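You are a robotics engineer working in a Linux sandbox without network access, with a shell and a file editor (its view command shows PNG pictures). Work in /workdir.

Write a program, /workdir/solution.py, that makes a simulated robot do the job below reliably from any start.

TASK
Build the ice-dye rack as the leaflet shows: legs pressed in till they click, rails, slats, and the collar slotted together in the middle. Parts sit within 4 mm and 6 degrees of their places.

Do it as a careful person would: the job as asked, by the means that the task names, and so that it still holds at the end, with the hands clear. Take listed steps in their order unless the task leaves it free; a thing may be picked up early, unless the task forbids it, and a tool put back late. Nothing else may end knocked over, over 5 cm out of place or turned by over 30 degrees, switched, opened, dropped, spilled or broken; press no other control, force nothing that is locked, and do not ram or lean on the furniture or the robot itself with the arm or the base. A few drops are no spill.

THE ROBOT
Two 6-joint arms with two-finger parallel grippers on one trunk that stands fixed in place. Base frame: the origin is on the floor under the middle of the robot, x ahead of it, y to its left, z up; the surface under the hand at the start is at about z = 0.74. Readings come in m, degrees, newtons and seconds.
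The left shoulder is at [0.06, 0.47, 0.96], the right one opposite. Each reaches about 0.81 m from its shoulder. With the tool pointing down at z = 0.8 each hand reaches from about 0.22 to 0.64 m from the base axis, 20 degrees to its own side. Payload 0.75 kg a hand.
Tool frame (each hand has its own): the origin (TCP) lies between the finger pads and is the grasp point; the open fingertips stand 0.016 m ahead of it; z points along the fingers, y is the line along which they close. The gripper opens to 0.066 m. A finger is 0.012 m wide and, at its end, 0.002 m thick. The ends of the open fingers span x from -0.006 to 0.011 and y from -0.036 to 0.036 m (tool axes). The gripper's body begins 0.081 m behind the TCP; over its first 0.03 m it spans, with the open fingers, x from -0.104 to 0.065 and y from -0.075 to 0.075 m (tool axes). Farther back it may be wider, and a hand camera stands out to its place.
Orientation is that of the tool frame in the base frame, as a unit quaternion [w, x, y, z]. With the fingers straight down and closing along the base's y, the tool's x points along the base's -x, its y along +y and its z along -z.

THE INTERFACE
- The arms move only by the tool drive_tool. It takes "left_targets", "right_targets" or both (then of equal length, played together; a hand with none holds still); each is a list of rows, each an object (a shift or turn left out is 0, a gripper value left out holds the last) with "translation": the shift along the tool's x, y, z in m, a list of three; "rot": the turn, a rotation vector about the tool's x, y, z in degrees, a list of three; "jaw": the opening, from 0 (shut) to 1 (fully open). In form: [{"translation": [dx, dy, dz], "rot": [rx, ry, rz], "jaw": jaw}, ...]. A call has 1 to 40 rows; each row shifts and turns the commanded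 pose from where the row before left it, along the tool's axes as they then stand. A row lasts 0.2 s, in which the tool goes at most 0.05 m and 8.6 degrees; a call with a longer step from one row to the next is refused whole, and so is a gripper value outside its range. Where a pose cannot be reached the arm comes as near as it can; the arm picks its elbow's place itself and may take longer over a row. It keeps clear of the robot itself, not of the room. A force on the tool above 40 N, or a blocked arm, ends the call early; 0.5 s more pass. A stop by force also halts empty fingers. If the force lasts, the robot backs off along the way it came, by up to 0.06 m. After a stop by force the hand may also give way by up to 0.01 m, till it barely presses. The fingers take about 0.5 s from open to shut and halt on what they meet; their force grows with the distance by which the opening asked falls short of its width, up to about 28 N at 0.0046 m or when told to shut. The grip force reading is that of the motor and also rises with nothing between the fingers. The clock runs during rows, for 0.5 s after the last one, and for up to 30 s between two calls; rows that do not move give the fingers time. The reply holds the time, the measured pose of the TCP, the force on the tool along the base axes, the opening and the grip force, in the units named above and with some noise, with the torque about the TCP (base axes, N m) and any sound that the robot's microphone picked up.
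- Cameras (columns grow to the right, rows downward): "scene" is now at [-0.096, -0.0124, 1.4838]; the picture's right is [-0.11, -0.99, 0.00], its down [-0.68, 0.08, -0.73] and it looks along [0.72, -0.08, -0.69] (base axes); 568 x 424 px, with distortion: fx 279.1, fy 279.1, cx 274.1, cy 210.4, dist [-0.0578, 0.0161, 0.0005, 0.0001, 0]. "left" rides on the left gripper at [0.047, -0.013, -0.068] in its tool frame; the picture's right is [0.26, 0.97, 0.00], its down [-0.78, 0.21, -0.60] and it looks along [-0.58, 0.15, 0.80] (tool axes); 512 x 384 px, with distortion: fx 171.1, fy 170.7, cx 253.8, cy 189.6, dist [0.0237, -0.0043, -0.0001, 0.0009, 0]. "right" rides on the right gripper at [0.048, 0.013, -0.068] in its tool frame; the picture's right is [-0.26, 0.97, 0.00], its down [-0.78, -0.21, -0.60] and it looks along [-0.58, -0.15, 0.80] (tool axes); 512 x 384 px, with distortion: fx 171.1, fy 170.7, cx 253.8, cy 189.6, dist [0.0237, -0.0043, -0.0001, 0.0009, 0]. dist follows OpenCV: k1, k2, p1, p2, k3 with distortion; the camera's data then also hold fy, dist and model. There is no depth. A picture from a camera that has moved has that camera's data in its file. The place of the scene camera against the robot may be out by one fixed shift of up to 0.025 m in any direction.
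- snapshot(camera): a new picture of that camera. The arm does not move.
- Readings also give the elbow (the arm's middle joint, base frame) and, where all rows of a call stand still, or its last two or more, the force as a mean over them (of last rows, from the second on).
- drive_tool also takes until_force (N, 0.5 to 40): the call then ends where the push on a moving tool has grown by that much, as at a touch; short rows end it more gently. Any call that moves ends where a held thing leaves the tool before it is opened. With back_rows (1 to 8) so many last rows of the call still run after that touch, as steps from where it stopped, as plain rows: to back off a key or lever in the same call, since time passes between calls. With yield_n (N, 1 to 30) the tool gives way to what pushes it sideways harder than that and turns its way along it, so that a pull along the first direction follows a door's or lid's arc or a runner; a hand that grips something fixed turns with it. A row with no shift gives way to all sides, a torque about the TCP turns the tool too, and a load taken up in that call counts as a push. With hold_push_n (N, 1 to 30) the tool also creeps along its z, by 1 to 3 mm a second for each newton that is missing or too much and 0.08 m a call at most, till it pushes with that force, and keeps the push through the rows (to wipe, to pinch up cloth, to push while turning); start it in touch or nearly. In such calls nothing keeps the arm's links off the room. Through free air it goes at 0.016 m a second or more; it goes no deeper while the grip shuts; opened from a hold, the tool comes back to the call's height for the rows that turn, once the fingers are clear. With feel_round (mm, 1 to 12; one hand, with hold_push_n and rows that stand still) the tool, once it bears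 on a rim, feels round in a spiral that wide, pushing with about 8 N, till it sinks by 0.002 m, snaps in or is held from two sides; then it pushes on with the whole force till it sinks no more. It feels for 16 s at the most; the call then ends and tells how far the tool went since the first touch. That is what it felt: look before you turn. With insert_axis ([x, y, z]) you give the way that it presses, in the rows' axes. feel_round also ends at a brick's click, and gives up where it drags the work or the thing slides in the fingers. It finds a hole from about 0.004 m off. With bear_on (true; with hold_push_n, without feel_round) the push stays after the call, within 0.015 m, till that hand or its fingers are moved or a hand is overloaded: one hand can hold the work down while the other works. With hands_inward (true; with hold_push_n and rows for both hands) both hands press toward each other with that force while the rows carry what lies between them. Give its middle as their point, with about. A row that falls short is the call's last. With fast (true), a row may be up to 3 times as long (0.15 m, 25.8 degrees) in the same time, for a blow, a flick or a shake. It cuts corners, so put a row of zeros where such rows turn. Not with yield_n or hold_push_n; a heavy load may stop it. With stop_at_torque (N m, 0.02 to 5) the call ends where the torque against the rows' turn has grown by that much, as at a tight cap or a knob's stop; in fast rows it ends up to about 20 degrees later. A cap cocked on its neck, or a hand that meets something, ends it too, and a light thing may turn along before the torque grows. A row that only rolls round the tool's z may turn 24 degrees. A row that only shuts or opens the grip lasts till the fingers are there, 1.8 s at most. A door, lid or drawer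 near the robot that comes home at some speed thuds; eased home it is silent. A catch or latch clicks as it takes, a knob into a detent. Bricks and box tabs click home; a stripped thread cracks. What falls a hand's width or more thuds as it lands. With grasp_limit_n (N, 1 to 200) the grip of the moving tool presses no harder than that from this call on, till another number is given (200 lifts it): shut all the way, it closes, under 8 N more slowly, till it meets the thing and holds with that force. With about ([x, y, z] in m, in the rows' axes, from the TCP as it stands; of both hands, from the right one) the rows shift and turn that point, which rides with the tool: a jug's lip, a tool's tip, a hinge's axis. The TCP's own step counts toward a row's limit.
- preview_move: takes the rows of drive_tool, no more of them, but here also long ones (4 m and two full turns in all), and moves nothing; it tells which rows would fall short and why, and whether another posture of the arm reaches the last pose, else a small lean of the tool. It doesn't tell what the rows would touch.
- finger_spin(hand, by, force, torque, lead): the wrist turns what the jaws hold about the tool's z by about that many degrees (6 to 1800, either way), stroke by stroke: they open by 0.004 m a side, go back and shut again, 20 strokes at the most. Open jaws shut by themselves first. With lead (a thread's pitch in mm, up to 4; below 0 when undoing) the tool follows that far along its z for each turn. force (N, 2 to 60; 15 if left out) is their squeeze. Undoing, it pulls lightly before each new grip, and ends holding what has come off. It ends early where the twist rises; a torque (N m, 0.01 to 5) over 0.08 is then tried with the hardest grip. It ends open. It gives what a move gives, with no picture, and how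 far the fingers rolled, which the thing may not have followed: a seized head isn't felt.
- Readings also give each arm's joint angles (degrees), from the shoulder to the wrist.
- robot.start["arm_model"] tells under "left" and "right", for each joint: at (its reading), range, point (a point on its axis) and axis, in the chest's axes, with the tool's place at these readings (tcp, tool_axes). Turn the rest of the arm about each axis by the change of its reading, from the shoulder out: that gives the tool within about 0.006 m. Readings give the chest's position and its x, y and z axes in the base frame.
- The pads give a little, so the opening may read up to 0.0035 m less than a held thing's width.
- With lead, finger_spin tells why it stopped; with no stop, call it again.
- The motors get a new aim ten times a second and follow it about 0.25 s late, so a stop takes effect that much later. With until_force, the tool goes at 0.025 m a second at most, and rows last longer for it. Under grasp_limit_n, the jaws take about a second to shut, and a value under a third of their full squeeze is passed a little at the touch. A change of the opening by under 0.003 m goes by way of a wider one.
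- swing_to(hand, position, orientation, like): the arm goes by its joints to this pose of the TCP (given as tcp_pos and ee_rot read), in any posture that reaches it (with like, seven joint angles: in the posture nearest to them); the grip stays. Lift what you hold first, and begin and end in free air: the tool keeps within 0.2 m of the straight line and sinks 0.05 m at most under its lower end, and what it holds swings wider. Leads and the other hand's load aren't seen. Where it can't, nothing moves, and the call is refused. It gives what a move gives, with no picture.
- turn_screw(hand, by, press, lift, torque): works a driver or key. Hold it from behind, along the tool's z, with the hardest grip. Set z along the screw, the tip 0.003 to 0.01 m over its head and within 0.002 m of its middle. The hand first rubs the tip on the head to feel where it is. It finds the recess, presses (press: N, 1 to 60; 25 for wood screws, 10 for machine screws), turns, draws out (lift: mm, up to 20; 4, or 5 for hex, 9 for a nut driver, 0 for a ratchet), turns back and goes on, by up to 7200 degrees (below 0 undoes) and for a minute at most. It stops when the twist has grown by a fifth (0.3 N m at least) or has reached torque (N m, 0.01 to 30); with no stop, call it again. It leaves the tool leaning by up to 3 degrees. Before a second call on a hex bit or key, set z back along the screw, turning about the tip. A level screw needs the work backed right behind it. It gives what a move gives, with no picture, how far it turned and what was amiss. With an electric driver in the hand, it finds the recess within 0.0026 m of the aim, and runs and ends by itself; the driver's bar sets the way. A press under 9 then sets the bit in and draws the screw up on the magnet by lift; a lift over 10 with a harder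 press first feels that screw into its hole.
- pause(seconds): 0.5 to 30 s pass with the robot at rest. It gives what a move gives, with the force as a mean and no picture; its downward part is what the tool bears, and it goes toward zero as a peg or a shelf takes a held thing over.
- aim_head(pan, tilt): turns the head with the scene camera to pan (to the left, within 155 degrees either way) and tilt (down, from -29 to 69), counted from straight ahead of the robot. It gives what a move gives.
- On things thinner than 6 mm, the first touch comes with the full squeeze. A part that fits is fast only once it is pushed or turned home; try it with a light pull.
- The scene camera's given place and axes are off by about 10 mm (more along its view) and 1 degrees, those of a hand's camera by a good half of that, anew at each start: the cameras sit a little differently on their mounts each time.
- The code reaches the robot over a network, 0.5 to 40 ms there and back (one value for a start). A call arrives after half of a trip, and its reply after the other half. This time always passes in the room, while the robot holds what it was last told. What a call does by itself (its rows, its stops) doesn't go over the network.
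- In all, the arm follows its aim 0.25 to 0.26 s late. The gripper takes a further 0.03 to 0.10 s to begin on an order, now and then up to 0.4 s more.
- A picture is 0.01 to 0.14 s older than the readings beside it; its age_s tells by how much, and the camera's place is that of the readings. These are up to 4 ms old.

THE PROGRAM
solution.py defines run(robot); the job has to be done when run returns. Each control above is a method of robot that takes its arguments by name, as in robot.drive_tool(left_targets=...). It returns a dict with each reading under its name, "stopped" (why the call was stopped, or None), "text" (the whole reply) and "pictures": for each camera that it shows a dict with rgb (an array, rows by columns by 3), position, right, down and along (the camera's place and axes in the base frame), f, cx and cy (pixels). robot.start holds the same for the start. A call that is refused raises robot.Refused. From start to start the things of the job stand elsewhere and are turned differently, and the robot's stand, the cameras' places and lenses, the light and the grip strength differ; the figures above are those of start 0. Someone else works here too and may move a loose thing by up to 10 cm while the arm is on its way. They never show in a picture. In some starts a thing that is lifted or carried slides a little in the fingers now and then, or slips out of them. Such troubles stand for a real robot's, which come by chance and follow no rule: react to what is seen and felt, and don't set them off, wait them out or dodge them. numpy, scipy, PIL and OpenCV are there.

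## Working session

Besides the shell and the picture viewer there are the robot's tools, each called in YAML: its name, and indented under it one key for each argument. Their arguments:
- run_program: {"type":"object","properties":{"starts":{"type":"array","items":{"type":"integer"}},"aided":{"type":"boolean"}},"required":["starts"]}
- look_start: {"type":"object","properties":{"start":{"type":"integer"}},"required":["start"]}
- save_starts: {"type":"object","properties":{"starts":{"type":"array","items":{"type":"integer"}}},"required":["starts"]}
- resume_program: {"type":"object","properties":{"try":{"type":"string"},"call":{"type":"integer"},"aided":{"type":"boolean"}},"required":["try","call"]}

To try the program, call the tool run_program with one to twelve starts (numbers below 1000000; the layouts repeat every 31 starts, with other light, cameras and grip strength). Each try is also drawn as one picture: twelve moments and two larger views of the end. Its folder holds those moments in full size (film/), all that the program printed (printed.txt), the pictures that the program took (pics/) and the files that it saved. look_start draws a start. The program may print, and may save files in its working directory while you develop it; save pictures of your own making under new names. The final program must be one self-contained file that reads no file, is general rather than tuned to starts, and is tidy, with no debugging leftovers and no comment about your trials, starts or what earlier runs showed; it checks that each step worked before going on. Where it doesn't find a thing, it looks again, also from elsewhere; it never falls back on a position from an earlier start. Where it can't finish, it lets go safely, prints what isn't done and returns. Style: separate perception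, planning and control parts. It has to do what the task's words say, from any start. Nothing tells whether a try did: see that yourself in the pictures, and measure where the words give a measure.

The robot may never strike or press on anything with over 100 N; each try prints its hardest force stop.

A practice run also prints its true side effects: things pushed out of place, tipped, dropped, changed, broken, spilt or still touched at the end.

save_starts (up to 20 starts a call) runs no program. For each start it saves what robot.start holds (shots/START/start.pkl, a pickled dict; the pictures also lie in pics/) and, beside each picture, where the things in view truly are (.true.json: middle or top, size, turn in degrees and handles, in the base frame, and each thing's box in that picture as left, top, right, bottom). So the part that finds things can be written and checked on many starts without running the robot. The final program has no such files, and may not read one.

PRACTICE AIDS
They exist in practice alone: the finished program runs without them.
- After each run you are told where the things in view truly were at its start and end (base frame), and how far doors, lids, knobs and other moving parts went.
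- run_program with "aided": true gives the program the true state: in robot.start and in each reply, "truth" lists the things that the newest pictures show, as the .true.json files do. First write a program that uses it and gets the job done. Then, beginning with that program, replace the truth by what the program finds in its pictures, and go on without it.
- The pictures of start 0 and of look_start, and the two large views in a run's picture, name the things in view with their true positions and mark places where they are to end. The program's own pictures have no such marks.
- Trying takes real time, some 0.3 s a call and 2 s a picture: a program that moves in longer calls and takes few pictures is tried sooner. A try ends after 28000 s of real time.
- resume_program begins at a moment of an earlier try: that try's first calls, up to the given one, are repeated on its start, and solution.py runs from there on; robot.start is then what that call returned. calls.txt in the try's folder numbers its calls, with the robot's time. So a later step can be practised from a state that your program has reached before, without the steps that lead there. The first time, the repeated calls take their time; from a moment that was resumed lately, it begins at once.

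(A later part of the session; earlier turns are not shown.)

```bash
cd /workdir; for s in 10 14 9 12; do echo == $s; grep -E 'ACCEPT|DESCENDED|STOPPED|> (search|rethink|confirm|hand_over|put_down|drag)|take = False' runs/015_start$s/debug.txt | awk '{$2="";print}' | cut -c1-90 | head -48; done
```

```text
== 10
32.2  > search
54.7  DESCENDED h -0.8 ['snap']
58.9  ACCEPT? le17 [ 0.4 0.5 -0.1] 0.7 mm 0.7 deg
61.9  < take = False
67.0  < take = False
72.7  < take = False
78.0  < take = False
78.0  > search
138.2  DESCENDED h -0.7 ['snap']
142.3  ACCEPT? le18 [ 0. -0.7 -5.6] 5.7 mm 5.0 deg
164.0  DESCENDED h -0.6 ['snap']
168.2  ACCEPT? le19 [ 0.6 0.1 -0.2] 0.7 mm 0.3 deg
168.2  > rethink
190.7  > search
193.7  > rethink
208.9  > search
208.9  > rethink
224.5  > search
224.5  > rethink
== 14
31.8  > search
67.1  DESCENDED h 0.7 ['snap']
71.3  ACCEPT? le18 [-0.1 -0.2 0.1] 0.3 mm 0.3 deg
94.4  DESCENDED h 11.9 []
107.4  DESCENDED h 10.9 []
118.6  DESCENDED h 13.0 []
131.3  DESCENDED h 13.2 []
142.5  DESCENDED h 0.6 ['snap']
147.6  ACCEPT? le17 [-0.3 -0.7 -0.4] 0.8 mm 0.3 deg
167.9  DESCENDED h 12.7 []
176.7  DESCENDED h 0.2 ['snap']
181.0  ACCEPT? le19 [-0.5 -0.1 -0.1] 0.5 mm 0.9 deg
196.5  DESCENDED h -0.2 ['snap']
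201.2  ACCEPT? le20 [-0.3 -0.7 -0.9] 1.2 mm 0.4 deg
233.8  DESCENDED h 0.3 []
238.3  ACCEPT? ra3 [-0.4 0.1 -0. ] 0.4 mm 0.7 deg
257.8  DESCENDED h 0.1 []
262.0  ACCEPT? ra2 [ 0. 0.4 -0.5] 0.7 mm 0.9 deg
293.3  DESCENDED h 0.0 []
297.6  ACCEPT? sl12 [-1.1 -1.5 -2.3] 2.9 mm 2.5 deg
297.6  > confirm sl12 seat(slat 72 0)
332.1  DESCENDED h 6.3 []
343.2  DESCENDED h 3.6 []
353.0  DESCENDED h 3.1 []
362.8  DESCENDED h 2.3 []
367.1  ACCEPT? sl14 [-0.9 -6.4 -0.8] 6.5 mm 2.2 deg
367.1  > confirm sl14 seat(slat 36 0)
387.8  DESCENDED h 0.6 []
393.3  ACCEPT? sl14 [-0.5 0.7 -0.2] 0.9 mm 0.4 deg
408.1  > hand_over sl10 plan c2.9 sl10 l[site [45.7 0. 11.9] lean 15 open 0 c0.0] HANDOVER
419.4  < take = False
422.3  > hand_over sl10 plan c4.0 sl10 l[site [47.2 -0.3 4.1] lean 7 open 0 c0.0] HANDOVER
448.8  DESCENDED h 4.9 []
458.4  DESCENDED h 4.0 []
468.0  DESCENDED h 2.6 []
481.7  DESCENDED h 1.6 []
486.1  ACCEPT? sl10 [-0.6 2.9 -1.3] 3.3 mm 0.6 deg
486.1  > confirm sl10 seat(slat -72 0)
509.5  DESCENDED h -0.1 []
513.6  ACCEPT? sl10 [ 0.2 0.7 -2.4] 2.5 mm 2.5 deg
539.7  DESCENDED h 3.5 []
549.5  DESCENDED h 9.4 []
551.2  > hand_over sl11 plan c2.6 sl11 l[site [-65.2 1.4 11.3] lean -37 open 0 c0.0] HANDO
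574.0  DESCENDED h 0.9 []
578.1  ACCEPT? sl11 [-2.4 -1. 0.8] 2.7 mm 0.7 deg
578.1  > confirm sl11 seat(slat 0 0)
589.3  < take = False
598.5  < take = False
== 9
31.9  > search
51.3  DESCENDED h 0.1 ['snap']
56.1  ACCEPT? le17 [ 1.2 -1.7 -1.5] 2.6 mm 0.5 deg
76.6  DESCENDED h 12.9 []
89.2  DESCENDED h 10.7 []
101.6  DESCENDED h 12.7 []
111.0  DESCENDED h -0.4 ['snap']
115.3  ACCEPT? le20 [ 0.5 -0.6 -0.9] 1.2 mm 0.3 deg
115.3  > search
144.3  DESCENDED h -0.5 ['snap']
148.7  ACCEPT? le19 [-0. -0.5 -1.5] 1.6 mm 1.8 deg
168.7  DESCENDED h -0.3 ['snap']
173.0  ACCEPT? le18 [-0. 0. -0.5] 0.5 mm 0.5 deg
200.1  DESCENDED h 0.9 []
205.2  ACCEPT? ra3 [-1. -0.1 0.2] 1.0 mm 0.7 deg
226.3  DESCENDED h -0.4 []
230.5  ACCEPT? ra2 [-0. -0.3 -0.7] 0.8 mm 0.6 deg
251.8  > hand_over sl14 plan c2.6 sl14 l[site [-45.7 0. 16.3] lean -30 open 0 c0.0] HANDOV
261.1  < take = False
265.0  > hand_over sl14 plan c2.9 sl14 l[site [-47.3 1.2 16.5] lean -31 open 0 c0.0] HANDO
297.4  DESCENDED h 0.3 []
301.5  ACCEPT? sl14 [-0.3 0.4 -0.9] 1.1 mm 1.0 deg
319.2  > hand_over sl13 plan c2.8 sl13 l[site [-46.9 0. 13.9] lean -30 open 0 c0.0] HANDOV
328.7  < take = False
332.6  > hand_over sl13 plan c3.1 sl13 l[site [-50.5 1.9 14.5] lean -34 open 0 c0.0] HANDO
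371.0  DESCENDED h 0.6 []
375.7  ACCEPT? sl13 [-0.2 -3.7 -1.2] 3.9 mm 1.7 deg
375.7  > confirm sl13 seat(slat -36 0)
399.9  DESCENDED h 0.7 []
404.8  ACCEPT? sl13 [0.5 0.7 0.8] 1.2 mm 0.6 deg
421.9  > hand_over sl12 plan c2.7 sl12 l[site [-49.3 0. 13.1] lean 30 open 0 c0.0] HANDOVE
458.7  DESCENDED h 1.3 []
463.9  ACCEPT? sl12 [ 0.1 0.5 -1.1] 1.3 mm 1.8 deg
480.8  > hand_over sl10 plan c2.7 sl10 l[site [-50. 0. 14.2] lean 30 open 0 c0.0] HANDOVER
518.8  DESCENDED h 1.9 []
523.3  ACCEPT? sl10 [ 0.5 0.5 -0.9] 1.1 mm 1.5 deg
550.9  DESCENDED h -0.9 []
555.1  ACCEPT? sl11 [ 0.5 -3.4 -1.1] 3.6 mm 1.1 deg
555.1  > confirm sl11 seat(slat 72 0)
575.2  < take = False
595.9  DESCENDED h 4.6 []
605.5  DESCENDED h 7.9 []
619.4  DESCENDED h 6.9 []
632.0  DESCENDED h 7.5 []
643.7  DESCENDED h 12.4 []
655.3  DESCENDED h 14.4 []
666.9  DESCENDED h 13.8 []
668.4  > put_down sl11
== 12
31.5  > search
50.0  DESCENDED h -1.2 []
53.9  > drag_pan plan c1.5 pa1 r[site [-1.2 98.6 16. ] lean -15 open 24 c0.0] -> r[site [-
97.3  DESCENDED h 12.9 []
114.3  DESCENDED h -0.7 ['snap']
118.7  ACCEPT? le17 [ 0.2 -0. 0. ] 0.2 mm 0.4 deg
143.7  DESCENDED h 0.0 ['snap']
148.0  ACCEPT? le19 [ 0.4 -0.2 -0.2] 0.5 mm 0.1 deg
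172.1  DESCENDED h -0.5 ['snap']
176.4  ACCEPT? le18 [ 0.1 -0. -0.6] 0.6 mm 1.5 deg
198.4  DESCENDED h -0.4 ['snap']
202.5  ACCEPT? le20 [-0.2 -1.7 -1.6] 2.3 mm 0.2 deg
236.2  DESCENDED h 4.3 []
246.1  DESCENDED h 0.2 []
251.4  ACCEPT? ra3 [ 0.9 -0.3 -0.2] 1.0 mm 0.2 deg
275.9  DESCENDED h -0.0 []
280.4  ACCEPT? ra2 [-0.8 0. -0.3] 0.9 mm 0.5 deg
301.8  > hand_over sl13 plan c2.5 sl13 l[site [-46.2 0. 15.6] lean -30 open 0 c0.0] HANDOV
311.2  < take = False
315.1  > hand_over sl13 plan c2.4 sl13 l[site [-60.7 0.5 30.1] lean -33 open 0 c0.0] HANDO
348.1  DESCENDED h -0.5 []
352.2  ACCEPT? sl13 [-0.5 -5.4 -1.3] 5.6 mm 2.0 deg
352.2  > confirm sl13 seat(slat -72 0)
381.3  DESCENDED h 2.2 []
385.6  ACCEPT? sl13 [-0.5 -0.6 1.6] 1.8 mm 0.6 deg
385.6  > confirm sl13 seat(slat -72 0)
408.6  DESCENDED h 3.1 []
417.9  DESCENDED h 0.0 []
422.4  ACCEPT? sl13 [ 0. -6.4 1.5] 6.6 mm 2.2 deg
422.4  > confirm sl13 seat(slat -72 0)
439.3  DESCENDED h 0.6 []
443.6  ACCEPT? sl13 [ 0.4 -1.5 0.1] 1.6 mm 1.0 deg
467.8  DESCENDED h 7.1 []
482.0  DESCENDED h 3.8 []
495.4  DESCENDED h 8.6 []
497.0  > hand_over sl12 plan c2.9 sl12 l[site [-33.4 0.5 5.1] lean -48 open 0 c0.0] HANDOV
532.2  DESCENDED h -1.1 []
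536.8  ACCEPT? sl12 [-0.3 -1.6 -0.6] 1.7 mm 1.3 deg
536.8  > confirm ra3 seat(rail 0 -68)
541.7  > confirm sl13 seat(slat -72 0)
560.4  DESCENDED h 2.9 []
571.0  DESCENDED h 1.7 []
575.4  ACCEPT? sl13 [0.3 2.8 0.4] 2.8 mm 2.0 deg
575.4  > confirm sl13 seat(slat -72 0)
598.3  DESCENDED h 1.8 []
602.6  ACCEPT? sl13 [ 0.4 -7.4 -0.1] 7.4 mm 0.5 deg
602.6  > confirm sl13 seat(slat -72 0)
620.8  DESCENDED h 3.1 []
```

```bash
cd /workdir; for s in 10 14 9 12; do tail -1 runs/015_start$s/debug.txt | cut -c1-14; done; grep -v steer runs/015_start10/debug.txt | sed -n '/58.9/,/ 142.3/p' | cut -c1-210 | head -64
```

```text
 227.5   37  E
 716.5   47  E
1941.4   99  E
2069.1  111  E
  58.9   21     look 12 right pa1:0.80/0.3 d[ 0.9  0.2 -0.2] [-0.   0.1 -0.2] le17:0.68/0.7 d[ 0.2 -0.5 -0.8] [ 0.4 -0.7 -0.3] ra3:0.79/0.1 sl10:0.97/1.0 sl14:0.97/1.0 ra2:0.92/0.4
  58.9   21    < release = 
  58.9   21    ACCEPT? le17 [ 0.4  0.5 -0.1] 0.7 mm 0.7 deg
  58.9   21  < move = True
  58.9   21  > move plan c0.1 le20 r[site [ 2.  0. 11.] lean 0 open 40 c0.1] -> r[site [ 2.  0. 11.] lean 0 open 40 c0.0] seat(leg -105 -68)
  58.9   21   > take le20 r[site [ 2.  0. 11.] lean 0 open 40 c0.1]
  61.9   21    look 13 right le20:0.72/1.0 d[ -2.8  23.9 -20.8] [ -1.5 -17.1  -0.1] pa1:0.88/0.5 d[ 0.2 -1.7  0.1] [ 0.2  0.  -0. ] lo5:0.95/0.7 le19:0.92/1.0
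  61.9   21   < take = False
  61.9   21  < move = True
  61.9   21  > move plan c0.1 le20 r[site [ 3.1  0.  12. ] lean 15 open 40 c0.0] -> r[site [ 3.1  0.  12. ] lean 15 open 40 c0.0] seat(leg -105 -68)
  61.9   21   > take le20 r[site [ 3.1  0.  12. ] lean 15 open 40 c0.0]
  63.8   22    look 14 right le20:0.67/1.0 d[2.6 6.3 2.2] [ 0.8 -5.4  0.1] pa1:0.87/0.6 d[-0.3  0.   0. ] [-0.  -0.1 -0. ] sh8:0.70/0.3 lo5:0.93/1.0 sh7:0.92/0.4 le19:0.90/1.0
  65.5   22    look 15 right le20:0.73/1.0 d[ 1.5  3.1 11.6] [ 4.5 -7.   1.1] pa1:0.88/0.6 d[0.3 0.3 0. ] [-0. -0. -0.] lo5:0.95/0.7 le19:0.87/1.0
  67.0   22   < take = False
  67.0   22  < move = True
  67.0   22  > move plan c0.1 le20 r[site [ 0.7  0.  13. ] lean -15 open 40 c0.1] -> r[site [ 0.7  0.  13. ] lean -15 open 40 c0.0] seat(leg -105 -68)
  67.0   22   > take le20 r[site [ 0.7  0.  13. ] lean -15 open 40 c0.1]
  72.7   22    look 16 right le20:0.61/1.0 d[19.9 10.1 -0.6] [  1.1 -12.8  -0.2] pa1:0.94/0.2 d[ 2.7  0.2 -0.2] [-0.   0.2  0.1] lo5:0.83/1.0 sh8:0.97/0.9 sh7:0.96/0.4
  72.7   22   < take = False
  72.7   22  < move = True
  72.7   22  > move plan c0.2 le20 r[site [ 2.  0. 11.] lean 0 open 40 c0.0] -> r[site [ 2.  0. 11.] lean 0 open 40 c0.0] seat(leg -105 -68)
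  72.7   22   > take le20 r[site [ 2.  0. 11.] lean 0 open 40 c0.0]
  78.0   22    look 17 right le20:0.07/1.0 LOST d[ 1.5 -0.8  0.1] [ 0.1  0.4 -0.1] pa1:0.90/0.4 d[ 2.  -0.7  0.1] [ 0.1  0.2 -0.1] sh8:0.87/0.2 lo5:0.87/0.3 le19:0.86/1.0 sh7:0.91/0.4
  78.0   22   < take = False
  78.0   22  < move = True
  78.0   22  > search
  80.4   23   look 18 right bo0:0.90/0.3 d[ 0.7  1.1 -1. ] [-0.2 -0.  -0.1] pa1:0.90/0.7 d[ 0.6  0.7 -0.8] [-0.2 -0.  -0. ] lo4:0.96/0.9 lo5:0.94/0.9 sh7:0.87/0.6 sh8:0.97/1.0 le17:0.86/0.3 le19:0.85/1.0 le20:0
  83.0   23   look 19 scene bo0:0.77/0.7 pa1:0.74/1.0 ra2:0.83/1.0 ra3:0.79/1.0 lo4:0.89/1.0 lo5:0.88/1.0 sh7:0.77/1.0 sh8:0.85/1.0 sl10:0.95/1.0 sl11:0.94/1.0 sl12:0.94/1.0 sl13:0.96/1.0 sl14:0.95/1.0 le17:0.7
  85.8   24   look 20 right bo0:0.88/0.3 d[-0.1  0.3 -0.3] [-0.  -0.1 -0. ] pa1:0.90/0.7 d[-0.1  0.1 -0.1] [-0.  -0.1 -0. ] lo4:0.96/0.9 lo5:0.94/0.9 sh7:0.89/0.6 sh8:0.97/1.0 le17:0.88/0.3 le19:0.85/1.0 le20:0
  91.8   24   look 21 left bo0:0.80/0.2 d[ 0.6  0.8 -0.6] [-0.1  0.1 -0. ] pa1:0.89/0.7 d[ 0.8  0.6 -0.3] [-0.1  0.1  0. ] ra2:0.86/0.6 ra3:0.85/0.7 lo5:0.91/1.0 sl10:0.96/0.5 sl14:0.98/0.7 le17:0.82/0.7
  97.4   25   look 22 right bo0:0.84/0.3 d[ 0.8 -0.3  0.8] [0.1 0.1 0. ] pa1:0.81/0.3 d[ 0.6 -0.4  0.7] [0.1 0.1 0. ] lo4:0.82/0.1 lo5:0.92/0.7 sh7:0.84/1.0 sh8:0.96/1.0
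 100.3   26   look 23 right bo0:0.86/0.1 d[0.7 0.3 0.4] [ 0.   0.  -0.1] lo4:0.95/1.0 lo5:0.82/0.1 sh8:0.98/0.7
 103.0   26   look 24 right bo0:0.76/0.1 d[-0.1  0.3 -0.7] [-0.1 -0.  -0. ] pa1:0.89/0.2 d[-0.1  0.2 -0.6] [-0.1 -0.  -0. ] lo4:0.89/0.4 sh7:0.98/0.9 sh8:0.94/0.2 le19:0.91/0.2 le20:0.12/1.0 LOST
 105.7   27   look 25 right bo0:0.71/0.3 d[ 0.1 -0.5  0.4] [0.1 0.1 0.1] pa1:0.90/0.3 d[ 0.1 -0.5  0.3] [0.1 0.1 0.1] lo4:0.96/0.9 lo5:0.91/0.8 sh7:0.75/0.3 sh8:0.91/1.0 le20:0.00/1.0 LOST
 111.2   28   look 26 left bo0:0.91/0.2 d[ 0.2  1.2 -0.2] [-0.1 -0.1 -0.1] pa1:0.85/0.3 d[ 0.2  1.2 -0.1] [-0.1 -0.1 -0.1] lo5:0.84/0.1 sl10:0.96/0.4 sl11:0.82/0.1 le19:0.88/0.7
 113.8   29   look 27 left bo0:0.91/0.2 d[ 0.4 -0.4 -0. ] [-0.   0.1  0. ] pa1:0.88/0.8 d[ 0.4 -0.2  0.1] [-0.   0.1  0.1] ra2:0.75/0.0 sl10:0.98/0.9 sl11:0.98/0.8 sl14:0.97/0.4 le17:0.86/0.8 le19:0.92/1.0 le20
 113.8   29  < search = True
 113.8   29  > move plan c1.0 le18 l[site [-2.6  0.  13.4] lean -45 open 40 c0.4] -> l[site [-2.6  0.  13.4] lean -45 open 40 c0.0] seat(leg -105 -68)
 113.8   29   > take le18 l[site [-2.6  0.  13.4] lean -45 open 40 c0.4]
 117.4   29    look 28 left le18:0.74/1.0 d[ 0.  -0.5 -0.5] [ 0.2 -0.1 -0.1] le19:0.78/0.1
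 119.1   29    look 29 left le18:0.88/1.0 d[ 0.4 -0.  -0.2] [ 0.  -0.1  0. ]
 124.3   29    < grip left 0 = 16.4
 124.3   29   < take = True
 125.8   29   > deliver le18 seat(leg -105 -68)
 125.8   29    > lower le18 l[site [ 1.6  0.9 12.7] lean -45 open 40 c0.0] seat(leg -105 -68) [ 0.  0. -0. -0. -0.  0.]
 129.7   29     look 30 left pa1:0.91/0.5 d[ 1.1  1.  -0.2] [-0.  0. -0.] le18:0.48/0.7 bad d[ 0. -0.  0.] [0. 0. 0.] lo5:0.89/0.8 le21:0.70/0.4 sh8:0.84/0.9
 131.7   29     look 31 left pa1:0.75/0.4 d[ 0.2 -0.1 -0.1] [-0. -0. -0.] lo5:0.91/0.5 sh8:0.63/0.2 le21:0.38/0.4 bad
 138.2   30     SOUND 'snap'
 138.2   30     bear 4 moved [-0.3  0.3 -1.1] F [-6.   6.5 10.8]
 138.2   30     DESCENDED h -0.7 ['snap']
 138.2   30    < lower = True
 138.2   30    > release le18 l[site [ 1.6  0.9 12.7] lean -45 open 40 c0.0] seat(leg -105 -68)
 139.8   30     < grip left 40 = 40.4
 142.3   30     look 32 left pa1:0.78/0.4 d[-0.3 -0.3  0.3] [ 0.  -0.1  0. ] le18:0.62/0.7 d[ 2.4 -0.3  4.3] [ 1.   4.4 -1. ] lo5:0.96/0.9 sh8:0.91/0.9 le21:0.59/0.8
 158.9   30     look 36 right pa1:0.77/0.5 d[-0.2 -0.2  0.1] [-0. -0. -0.] sl10:0.97/0.6 d[-0.3 -0.2 -0.1] [-0. -0.  0.]
 164.0   30     SOUND 'snap'
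 164.0   30     bear 4 moved [ 0.2  0.1 -1.3] F [-0.1 -2.2  7.3]
 164.0   30     DESCENDED h -0.6 ['snap']
 164.0   30    < lower = True
 164.0   30    > release le19 r[site [-1.9  1.9 11.9] lean -45 open 40 c0.2] seat(leg 105 68)
 165.6   30     < grip right 40 = 40.4
 168.2   30     look 37 right pa1:0.79/0.4 d[-0.2  0.1  0.1] [-0.1 -0.  -0. ] le19:0.81/0.7 d[-0.7  0.   0.3] [-0.1 -0.  -0. ] sl10:0.96/0.4
 168.2   30    < release = 
 168.2   30    ACCEPT? le19 [ 0.6  0.1 -0.2] 0.7 mm 0.3 deg
```

```bash
cd /workdir; grep -E 'look [1-7] ' runs/015_start10/debug.txt | sed 's/ d\[[^]]*\] \[[^]]*\]//g' | cut -c1-330; S=1 C=3 timeout 100 python3 tmp/lk.py 015_start10 3 7 13 14 22 25
```

```text
   5.4    7   look 1 scene bo0:0.60/1.0 pa1:0.70/1.0 ra2:0.75/1.0 ra3:0.75/1.0 lo4:0.89/1.0 lo5:0.88/1.0 sh7:0.75/1.0 sh8:0.85/1.0 sl10:0.95/1.0 sl11:0.94/1.0 sl12:0.94/1.0 sl13:0.96/1.0 sl14:0.96/1.0 le17:0.79/1.0
  14.0   10   look 2 left bo0:0.83/0.2 pa1:0.88/0.3 ra2:0.87/1.0 ra3:0.75/1.0 sl10:0.95/0.4 sl12:0.97/1.0 sl13:0.96/0.6 sl14:0.97/0.6
  14.0   12   look 3 right bo0:0.86/0.2 pa1:0.86/0.3 lo4:0.93/0.9 lo5:0.96/0.7 sh7:0.76/1.0 sh8:0.96/1.0
  20.2   14   look 4 left bo0:0.87/0.2 pa1:0.93/0.1 sl10:0.97/0.4 sl11:0.98/0.8 sl12:0.98/1.0 sl13:0.99/1.0 le18:0.92/0.8
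  20.2   16   look 5 right bo0:0.87/0.3 pa1:0.93/0.3 lo4:0.97/0.7 lo5:0.88/0.1 sh7:0.83/1.0 sh8:0.97/0.6 le17:0.86/1.0 le19:0.93/1.0
  27.0   18   look 6 left bo0:0.90/0.1 pa1:0.95/0.4 lo5:0.97/0.5 sl10:0.98/1.0 sl11:0.98/0.9 sl12:0.98/1.0 sl14:0.98/0.7 le18:0.87/1.0 le19:0.76/0.6 le20:0.73/0.7
  32.2   20   look 7 right bo0:0.85/0.1 pa1:0.94/0.4 ra2:0.84/0.1 lo5:0.94/0.4 sh7:0.95/0.7 sh8:0.90/0.6 sl10:0.98/0.9 le17:0.72/1.0 le19:0.81/1.0 le20:0.74/1.0
3 right bo0:0.86/0.2 pa1:0.86/0.3 lo4:0.93/0.9 lo5:0.96/0.7 sh7:0.76/1.0 sh8:0.96/1.0
7 right bo0:0.85/0.1 pa1:0.94/0.4 ra2:0.84/0.1 lo5:0.94/0.4 sh7:0.95/0.7 sh8:0.90/0.6 sl10:0.98/0.9 le17:0.72/1.0 le19:0.81/1.0 le20:0.74/1.0
13 right le20:0.72/1.0 pa1:0.88/0.5 lo5:0.95/0.7 le19:0.92/1.0
14 right le20:0.67/1.0 pa1:0.87/0.6 sh8:0.70/0.3 lo5:0.93/1.0 sh7:0.92/0.4 le19:0.90/1.0
22 right bo0:0.84/0.3 pa1:0.81/0.3 lo4:0.82/0.1 lo5:0.92/0.7 sh7:0.84/1.0 sh8:0.96/1.0
25 right bo0:0.71/0.3 pa1:0.90/0.3 lo4:0.96/0.9 lo5:0.91/0.8 sh7:0.75/0.3 sh8:0.91/1.0 le20:0.00/1.0!
```

View /workdir/tmp/a.png

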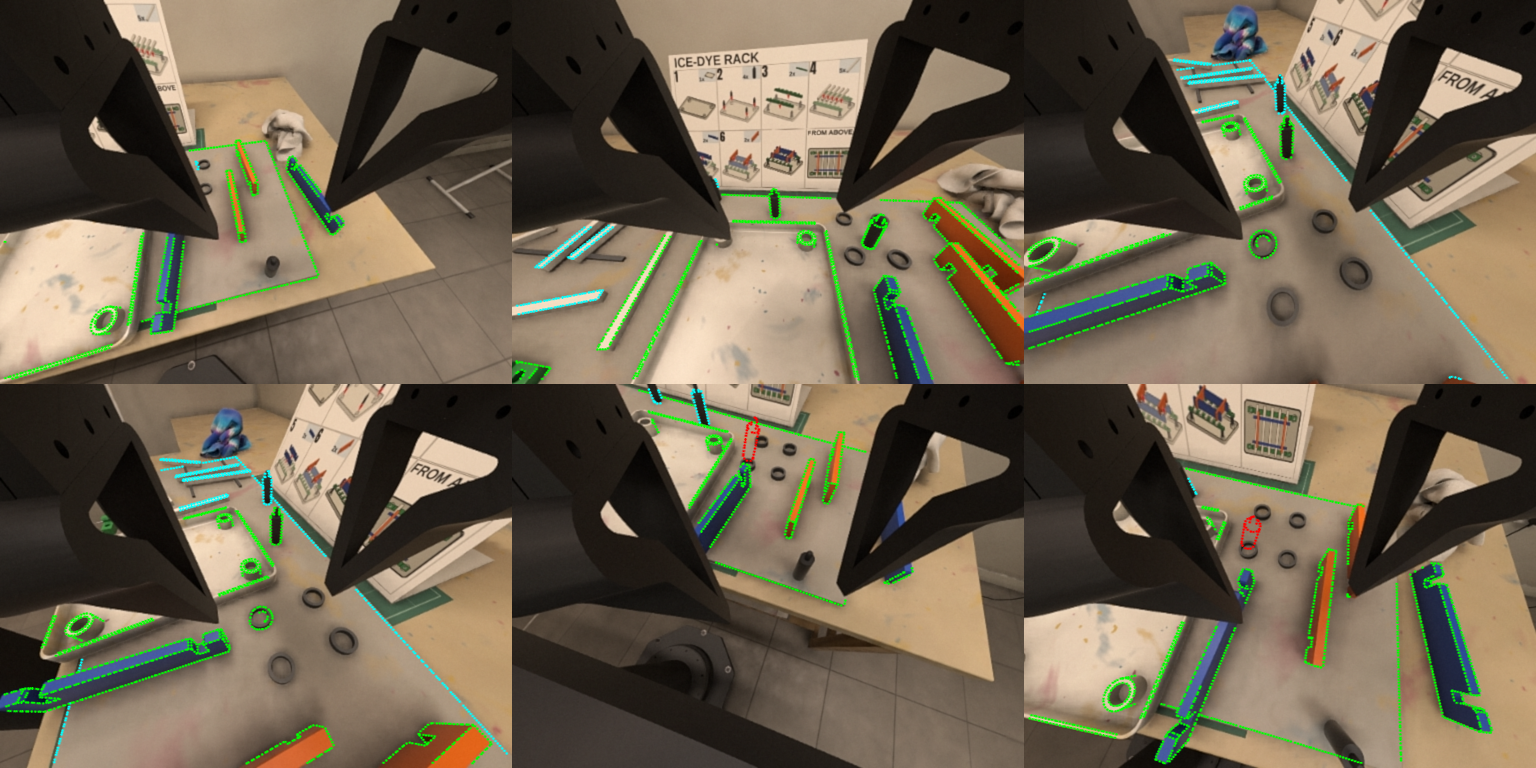

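```bash
cd /workdir; sed -n '/ 262.0 .*ACCEPT/,/ 367.1 .*ACCEPT/p' runs/015_start14/debug.txt | grep -v -e 'grip' -e '< ' | cut -c1-7,12-215 | awk '/steer/{n++; if(n%3) next} {print}' | head -70
```

```text
 262.0     ACCEPT? ra2 [ 0.   0.4 -0.5] 0.7 mm 0.9 deg
 262.0   > review 4
 267.8    look 52 right bo0:0.83/0.3 d[1.2 1.1 0.6] [-0.1  0.1 -0. ] pa1:0.80/0.5 d[0.8 1.1 0.4] [-0.1  0.1 -0.1] ra2:0.86/0.7 ra3:0.89/0.7 lo4:0.90/0.8 sh7:0.83/0.4 sh8:0.97/1.0 sl14:0.97/1.0 le17:0.81/0.2
 270.7    look 53 right bo0:0.92/0.3 d[ 0.6 -1.6 -0.1] [ 0.2  0.1 -0. ] pa1:0.86/0.5 d[ 0.5 -1.9  0.2] [ 0.2  0.1 -0.1] ra2:0.88/0.7 ra3:0.90/0.7 sh7:0.92/0.8 sl14:0.96/0.7 le18:0.74/0.3
 270.7   > move plan c0.1 sl12 l[site [-1.7  0.  14. ] lean -15 open 34 c0.0] -> l[site [-1.7  0.  14. ] lean -15 open 34 c0.1] seat(slat 72 0)
 274.2    > take sl12 l[site [-1.7  0.  14. ] lean -15 open 34 c0.0]
 276.6     look 54 left sl12:0.98/0.8 d[-0.7 -0.6 -0.4] [ 0.1 -0.1  0. ] sl13:0.98/0.8 sl14:0.98/0.6 sl11:0.98/0.7
 278.2     look 55 left sl12:0.90/0.8 d[0.3 0.5 0.2] [ 0.1 -0.  -0. ] sl14:0.96/0.4 sl13:0.96/0.5 sl11:0.97/0.4 sl10:0.96/0.3
 282.2    > deliver sl12 seat(slat 72 0)
 282.2     > lower sl12 l[site [-3.2  0.  15.7] lean -15 open 34 c0.0] seat(slat 72 0) [ 0.  0.  0. -0.  0.  0.]
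 286.4      look 56 left pa1:0.82/0.3 d[ 1.1  0.9 -0.7] [-0.1  0.1 -0.1] sl12:0.33/0.5 bad d[-0.  0.  0.] [-0. -0. -0.] ra2:0.83/0.1 ra3:0.84/0.3 le20:0.87/0.2
 288.4      steer z862.0 err [-1.6 -1.2 -3. ] [ 0.1  0.3 -0.4] F [ 0.3 -0.4  1.5]
 288.4      look 57 left pa1:0.85/0.3 d[-0.   0.1  0.1] [ 0. -0.  0.] ra2:0.78/0.1 d[0.  0.3 0.2] [0.  0.1 0. ] ra3:0.78/0.2
 290.7      steer z857.0 err [-0.1 -0.8 -1. ] [0.1 0.  0. ] F [ 1.1 -2.6  2.4]
 293.3      DESCENDED h 0.0 []
 293.3     > release sl12 l[site [-3.2  0.  15.7] lean -15 open 34 c0.0] seat(slat 72 0)
 297.6      look 58 left pa1:0.77/0.3 d[ 0.  -0.1 -0.1] [ 0.1 -0.   0. ] sl12:0.96/0.7 d[ 2.1 -0.3  2.1] [ 0.2 -2.1  0.2] ra2:0.89/0.2 ra3:0.85/0.6 le20:0.84/0.3
 297.6     ACCEPT? sl12 [-1.1 -1.5 -2.3] 2.9 mm 2.5 deg
 297.6     > confirm sl12 seat(slat 72 0)
 297.6      > inspect sl12
 304.0       look 59 right bo0:0.91/0.3 d[0.9 1.1 0.6] [-0.2  0.1 -0.1] pa1:0.77/0.5 d[0.8 1.2 0.5] [-0.2  0.1 -0.1] ra2:0.87/0.8 ra3:0.80/0.7 sh8:0.92/1.0 sl12:0.77/1.0 sl14:0.97/1.0
 304.0   > move plan c0.6 sl14 l[site [-6.3  0.  14.9] lean -30 open 34 c0.0] -> l[site [-6.3  0.  14.9] lean -30 open 23 c0.3] seat(slat 36 0)
 307.0    > take sl14 l[site [-6.3  0.  14.9] lean -30 open 34 c0.0]
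 309.7     look 60 left sl14:0.98/0.7 d[ 1.3 -0.8 -0.4] [ 0.1  0.1 -0.2] sl13:0.99/1.0 sl11:0.97/0.7
 311.3     look 61 left sl14:0.97/0.8 d[0.1 0.1 0.2] [-0.   0.   0.1] sl13:0.96/0.4 sl11:0.96/0.3
 312.1     steer z783.4 err [-1.3 -1.2 -0.9] [-0.2  0.3  0. ] F [-0.4  0.2  2.7]
 315.4    > deliver sl14 seat(slat 36 0)
 315.4     > lower sl14 l[site [-7.3  0.  14.4] lean -30 open 23 c0.3] seat(slat 36 0) [ 0. -0.  0. -0. -0.  0.]
 321.2      look 62 left pa1:0.82/0.3 d[ 1.   0.4 -0.5] [-0.   0.1  0. ] sl14:0.60/0.5 d[-3.5 -1.3 -1.9] [ 0.5  2.5 -1.4] sl12:0.87/0.6 ra3:0.82/0.6 le20:0.79/0.3
 323.4      look 63 left pa1:0.86/0.3 d[-0.5  0.6 -0.4] [ 0.  -0.1  0.1] sl12:0.92/0.5 d[-0.1  0.5 -0.3] [-0.9 -0.2  0.7] ra2:0.78/0.1 ra3:0.84/0.3 le20:0.66/0.2
 324.2      steer z852.9 err [-1.3  0.4 -2.4] [ 0.2  0.2 -0.1] F [-1.1  0.9  1.4]
 326.4      steer z851.9 err [-0.9  0.2 -3. ] [ 0.1  0.3 -0.2] F [-1.   1.5  0.7]
 328.6      steer z851.9 err [-0.3  0.5 -3.3] [0.3 0.4 0.3] F [-1.7  1.5 -0.1]
 332.1      bear 2 moved [-0.2 -0.1 -0.9] F [-1.3 -2.   6.9]
 332.1      DESCENDED h 6.3 []
 333.8     > lower sl14 l[site [-9.8  1.3 10.6] lean -32 open 23 c0.6] seat(slat 36 0) [ 0.  0.  0. -0. -0. -0.]
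 335.4      look 64 left pa1:0.85/0.3 d[0.2 0.2 0.1] [-0.   0.  -0.1] sl14:0.58/0.5 d[ 1.8  0.1 -0.8] [-0.4  0.4 -0.4] sl12:0.86/0.6 ra3:0.87/0.6 le20:0.79/0.3
 337.3      steer z857.1 err [-1.2 -0.7 -2.5] [ 0.   0.  -0.2] F [ 1.6 -2.3  1.3]
 337.3      look 65 left pa1:0.88/0.3 d[0.2 0.1 0.1] [ 0. -0.  0.] sl12:0.97/0.5 d[0.3 0.1 0.1] [-0.3 -0.1  0.3] ra2:0.85/0.1 ra3:0.83/0.3 le20:0.62/0.2
 339.7      steer z852.1 err [-0.4 -0.4 -0.8] [ 0.1  0.1 -0.1] F [ 0.2 -0.3  2. ]
 343.2      bear 2 moved [ 0.1 -0.3 -0.1] F [-3.8  2.3 12.3]
 343.2      DESCENDED h 3.6 []
 345.0     > lower sl14 l[site [-8.   1.2 10.8] lean -33 open 23 c0.5] seat(slat 36 0) [-1.3  0.6  0.   0.  -0.  11.8]
 346.6      look 66 left pa1:0.83/0.3 d[-0.3 -0.   0. ] [ 0. -0. -0.] sl14:0.52/0.5 bad d[ 1.5 -0.1 -0.4] [0.1 2.4 0.1] sl12:0.87/0.6 ra3:0.87/0.6 le20:0.76/0.3
 348.6      steer z857.3 err [-0.4 -1.1 -0.9] [-0.1 -0.2 -0.2] F [ 2.1 -2.7  2.4]
 348.6      look 67 left pa1:0.84/0.3 d[-0.   0.1 -0.1] [-0.  0.  0.] sl12:0.97/0.5 d[ 0.   0.1 -0. ] [-0.2  0.   0.2] ra2:0.84/0.1 ra3:0.84/0.4 le20:0.63/0.2
 350.9      steer z846.3 err [-0.3  0.3  0.2] [0.  0.1 0.3] F [ 1.  -1.3  3.6]
 353.0      bear 2 moved [ 0.1 -0.2 -0.1] F [ 2.1 -2.8 14.8]
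 353.0      DESCENDED h 3.1 []
 354.8     > lower sl14 l[site [-7.   1.3 11. ] lean -35 open 23 c0.6] seat(slat 36 0) [-0.3  1.6 -0.  -0.   0.   7.2]
 356.4      look 68 left pa1:0.85/0.3 d[-0.  -0.3  0.1] [-0.1  0.  -0.2] sl14:0.52/0.5 bad d[-1.6  0.2  2.7] [-0.3  2.1 -0.4] sl12:0.88/0.6 ra3:0.85/0.6 le20:0.87/0.3
 358.4      look 69 left pa1:0.82/0.3 d[ 0.1 -0.1  0.1] [-0.1  0.   0. ] sl12:0.97/0.5 d[ 0.1 -0.2  0.3] [-0.2  0.1  0.1] ra2:0.82/0.1 ra3:0.82/0.4 le20:0.57/0.1 bad
 360.0      steer z850.2 err [-0.4  0.7  0.5] [-0.1  0.1 -0.2] F [-0.8  0.3  1.6]
 362.8      bear 2 moved [-0.1 -0.2 -0.6] F [ 1.3 -2.1 12.8]
 362.8      DESCENDED h 2.3 []
 362.8     > release sl14 l[site [-7.   1.3 11. ] lean -35 open 23 c0.6] seat(slat 36 0)
 367.1      look 70 left pa1:0.78/0.3 d[-0.   0.3  0.2] [ 0.2 -0.   0.1] sl14:0.97/0.7 d[ 6.   0.6 -0.6] [ 1.8 -1.8  0.3] sl12:0.91/0.6 ra3:0.81/0.9 le20:0.84/0.3
 367.1     ACCEPT? sl14 [-0.9 -6.4 -0.8] 6.5 mm 2.2 deg
```

```bash
cd /workdir; S=2 C=2 PRE=1 BOX=60,0,440,300 timeout 100 python3 tmp/lk.py 015_start14 56 58 62 70
```

```text
56 left 
58 left 
62 left 
70 left 
```

View /workdir/tmp/a.png

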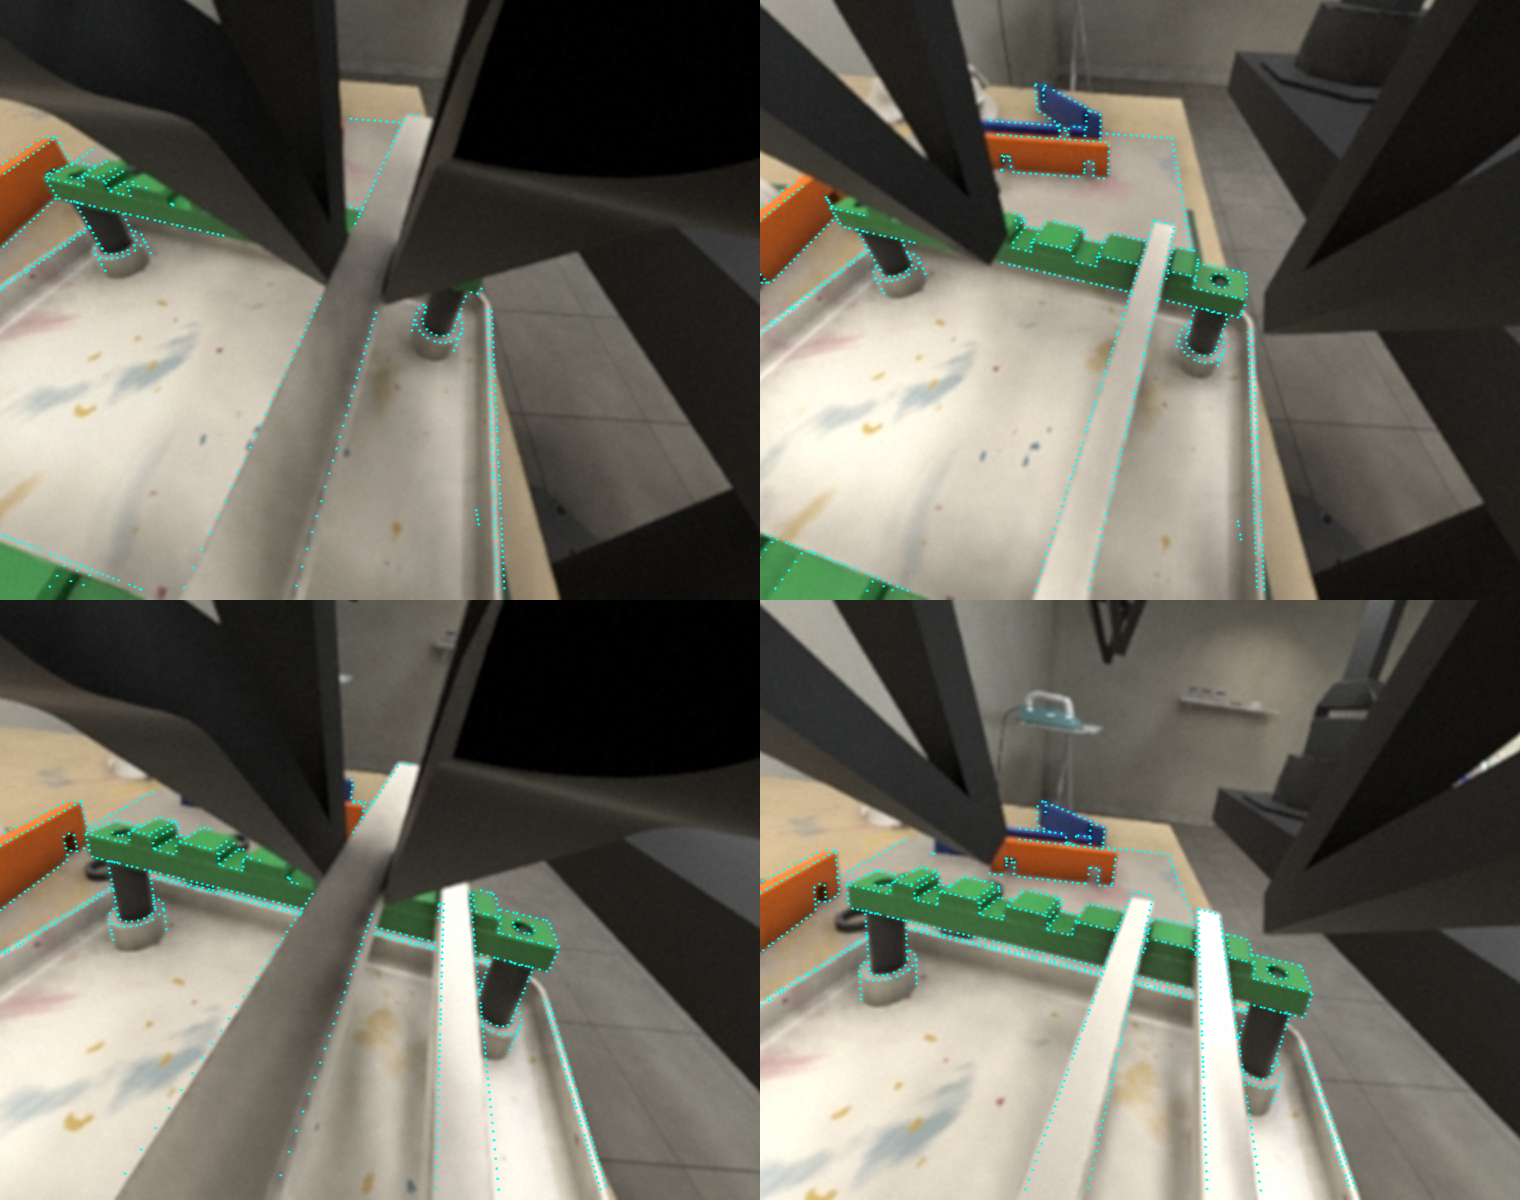

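```bash
cd /workdir; sed -n '/ 251.8 .*hand_over/,/ 301.5 .*ACCEPT/p' runs/015_start9/debug.txt | grep -E 'look|take' | cut -c1-7,12-165; sed -n '/ 301.8 .*hand_over/,/ 352.2 .*ACCEPT/p' runs/015_start12/debug.txt | grep -E 'look|take' | cut -c1-7,12-165
```

```text
 257.2      look 51 left sl14:0.72/0.5 d[-16.5   0.3   8.5] [-0.2  2.9 -1.7] pa1:0.67/0.6 d[ 0.6  1.3 -0.7] [-0.1  0.1  0.1] ra2:0.00/0.3 bad le20:0.08/0.3 bad r
 257.2      > take sl14 r[site [29.7  0.  12.9] lean 30 open 32 c0.0]
 261.1       look 52 right sl14:0.88/1.0 d[15.5 -1.1 11.6] [-0.3 -1.8  0.9] pa1:0.66/0.4 d[ 1.9 -0.8  1.1] [0.1 0.1 0.1] ra2:0.84/1.0
 261.1      < take = False
 267.0      look 53 left sl14:0.70/0.5 d[-8.3 -0.4 -2.6] [-0.1  3.1 -1.5] pa1:0.69/0.6 d[ 0.   0.2 -0.3] [-0.2  0.1  0. ] ra2:0.00/0.2 bad le20:0.53/0.3 bad ra3:
 267.0      > take sl14 r[site [29.7  0.  12.9] lean 30 open 32 c0.0]
 270.9       look 54 right sl14:0.81/0.9 d[6.2 0.5 3.4] [-1.1 -4.2  0.2] pa1:0.64/0.3 d[ 0.3 -0.2 -0.2] [ 0. -0.  0.] ra2:0.86/1.0
 272.5       look 55 right sl14:0.90/0.8 d[-2.6 -0.1  1.7] [-0.7  1.6  0.1] pa1:0.68/0.4 d[ 0.3  0.1 -0.1] [ 0.   0.  -0.1] ra2:0.81/0.7 ra3:0.92/0.1
 276.3      < take = True
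 292.1      look 56 right pa1:0.74/0.3 d[1.1 1.3 0.6] [ 0.   0.3 -0. ] sl14:0.80/0.4 d[-0.8  0.2  1.3] [-0.3 -0.3  0.3] ra2:0.56/0.0 bad ra3:0.78/0.9 le19:0.63/0
 294.1      look 57 right pa1:0.72/0.3 d[ 0.  -0.   0.1] [-0. -0. -0.] ra2:0.76/0.0 d[ 0.  -0.1  0. ] [-0.  -0.1 -0. ] ra3:0.85/0.6 le19:0.72/0.3 le17:0.79/0.3
 301.5      look 58 right pa1:0.75/0.4 d[-0.1 -0.6 -0.1] [-0.  -0.1  0.1] sl14:0.99/1.0 d[-1.6 -0.1  0.2] [ 0.   0.8 -0.2] ra2:0.75/0.6 ra3:0.84/1.0 le19:0.52/0.
 307.3      look 55 left sl13:0.78/0.5 d[-17.1   0.4   8.8] [ 0.1  2.9 -2.3] pa1:0.72/0.2 d[ 0.4  0.9 -0.5] [-0.   0.  -0.1] ra2:0.89/0.8 ra3:0.87/0.9 le19:0.68/
 307.3      > take sl13 r[site [29.7  0.  12.9] lean 30 open 32 c0.0]
 311.2       look 56 right sl13:0.86/0.9 d[-2.3 -0.2 19. ] [-0.2  0.4  1.5] pa1:0.84/0.6 d[3.1 1.2 0.5] [-0.1  0.3 -0.2] ra2:0.66/0.6 ra3:0.73/0.5
 311.2      < take = False
 317.1      look 57 left sl13:0.87/0.7 d[-21.7   1.5  -8.1] [-0.1  0.5 -1.9] pa1:0.59/0.2 d[ 0.   0.3 -0. ] [-0. -0.  0.] ra2:0.89/0.8 ra3:0.86/0.9
 317.1      > take sl13 r[site [ 9.7  0.  12.9] lean 30 open 32 c0.0]
 321.0       look 58 right sl13:0.69/0.9 d[-3.6  0.1 -1.2] [-2.2 -0.9  0.3] pa1:0.83/0.5 d[-0.2 -0.2 -0.4] [-0.1 -0.1  0.2] ra2:0.51/0.5 bad ra3:0.59/0.5 bad
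 322.8       look 59 right sl13:0.65/1.0 d[-0.4 -0.1  0.3] [-1.  -0.2 -0.4] pa1:0.81/0.5 d[ 0.5 -0.3  0.5] [ 0.1  0.  -0.1] ra2:0.21/0.4 bad ra3:0.76/0.5
 326.9      < take = True
 342.6      look 60 right pa1:0.80/0.3 d[1.5 0.9 0.9] [-0.1  0.1 -0. ] sl13:0.56/0.7 d[ 0.9 -0.1  0.3] [-0.1 -0.1  0.6] ra2:0.75/0.0 ra3:0.84/0.9 le20:0.57/0.1 b
 344.7      look 61 right pa1:0.76/0.3 d[-0.1 -0.2 -0.2] [ 0.1 -0.  -0.1] ra2:0.70/0.0 d[-0.1 -0.1 -0.2] [ 0.1 -0.  -0.1] ra3:0.83/0.9 le20:0.61/0.2 lo5:0.95/0.6
 352.2      look 62 right pa1:0.75/0.4 d[0.1 0.2 0.1] [-0.1  0.  -0. ] sl13:0.80/1.0 d[4.1 0.2 3.3] [-0.1  1.7 -0.3] ra2:0.84/0.6 ra3:0.84/0.9 lo5:0.98/0.6
```

```bash
cd /workdir; S=1 C=2 RAW=1 PRE=1 timeout 100 python3 tmp/lk.py 015_start9 51 52 >/dev/null; cp tmp/a.png tmp/a1.png; S=1 C=1 timeout 100 python3 tmp/lk.py 015_start9 51 52; cp tmp/a.png tmp/a2.png; python3 -c "
import cv2,numpy as np
cv2.imwrite('tmp/a.png',np.hstack([cv2.imread('tmp/a1.png'),cv2.imread('tmp/a2.png')]))"
```

```text
51 left sl14:0.72/0.5 pa1:0.67/0.6 ra2:0.00/0.3! le20:0.08/0.3! ra3:0.78/0.7 le17:0.88/0.3
52 right sl14:0.88/1.0 pa1:0.66/0.4 ra2:0.84/1.0
```

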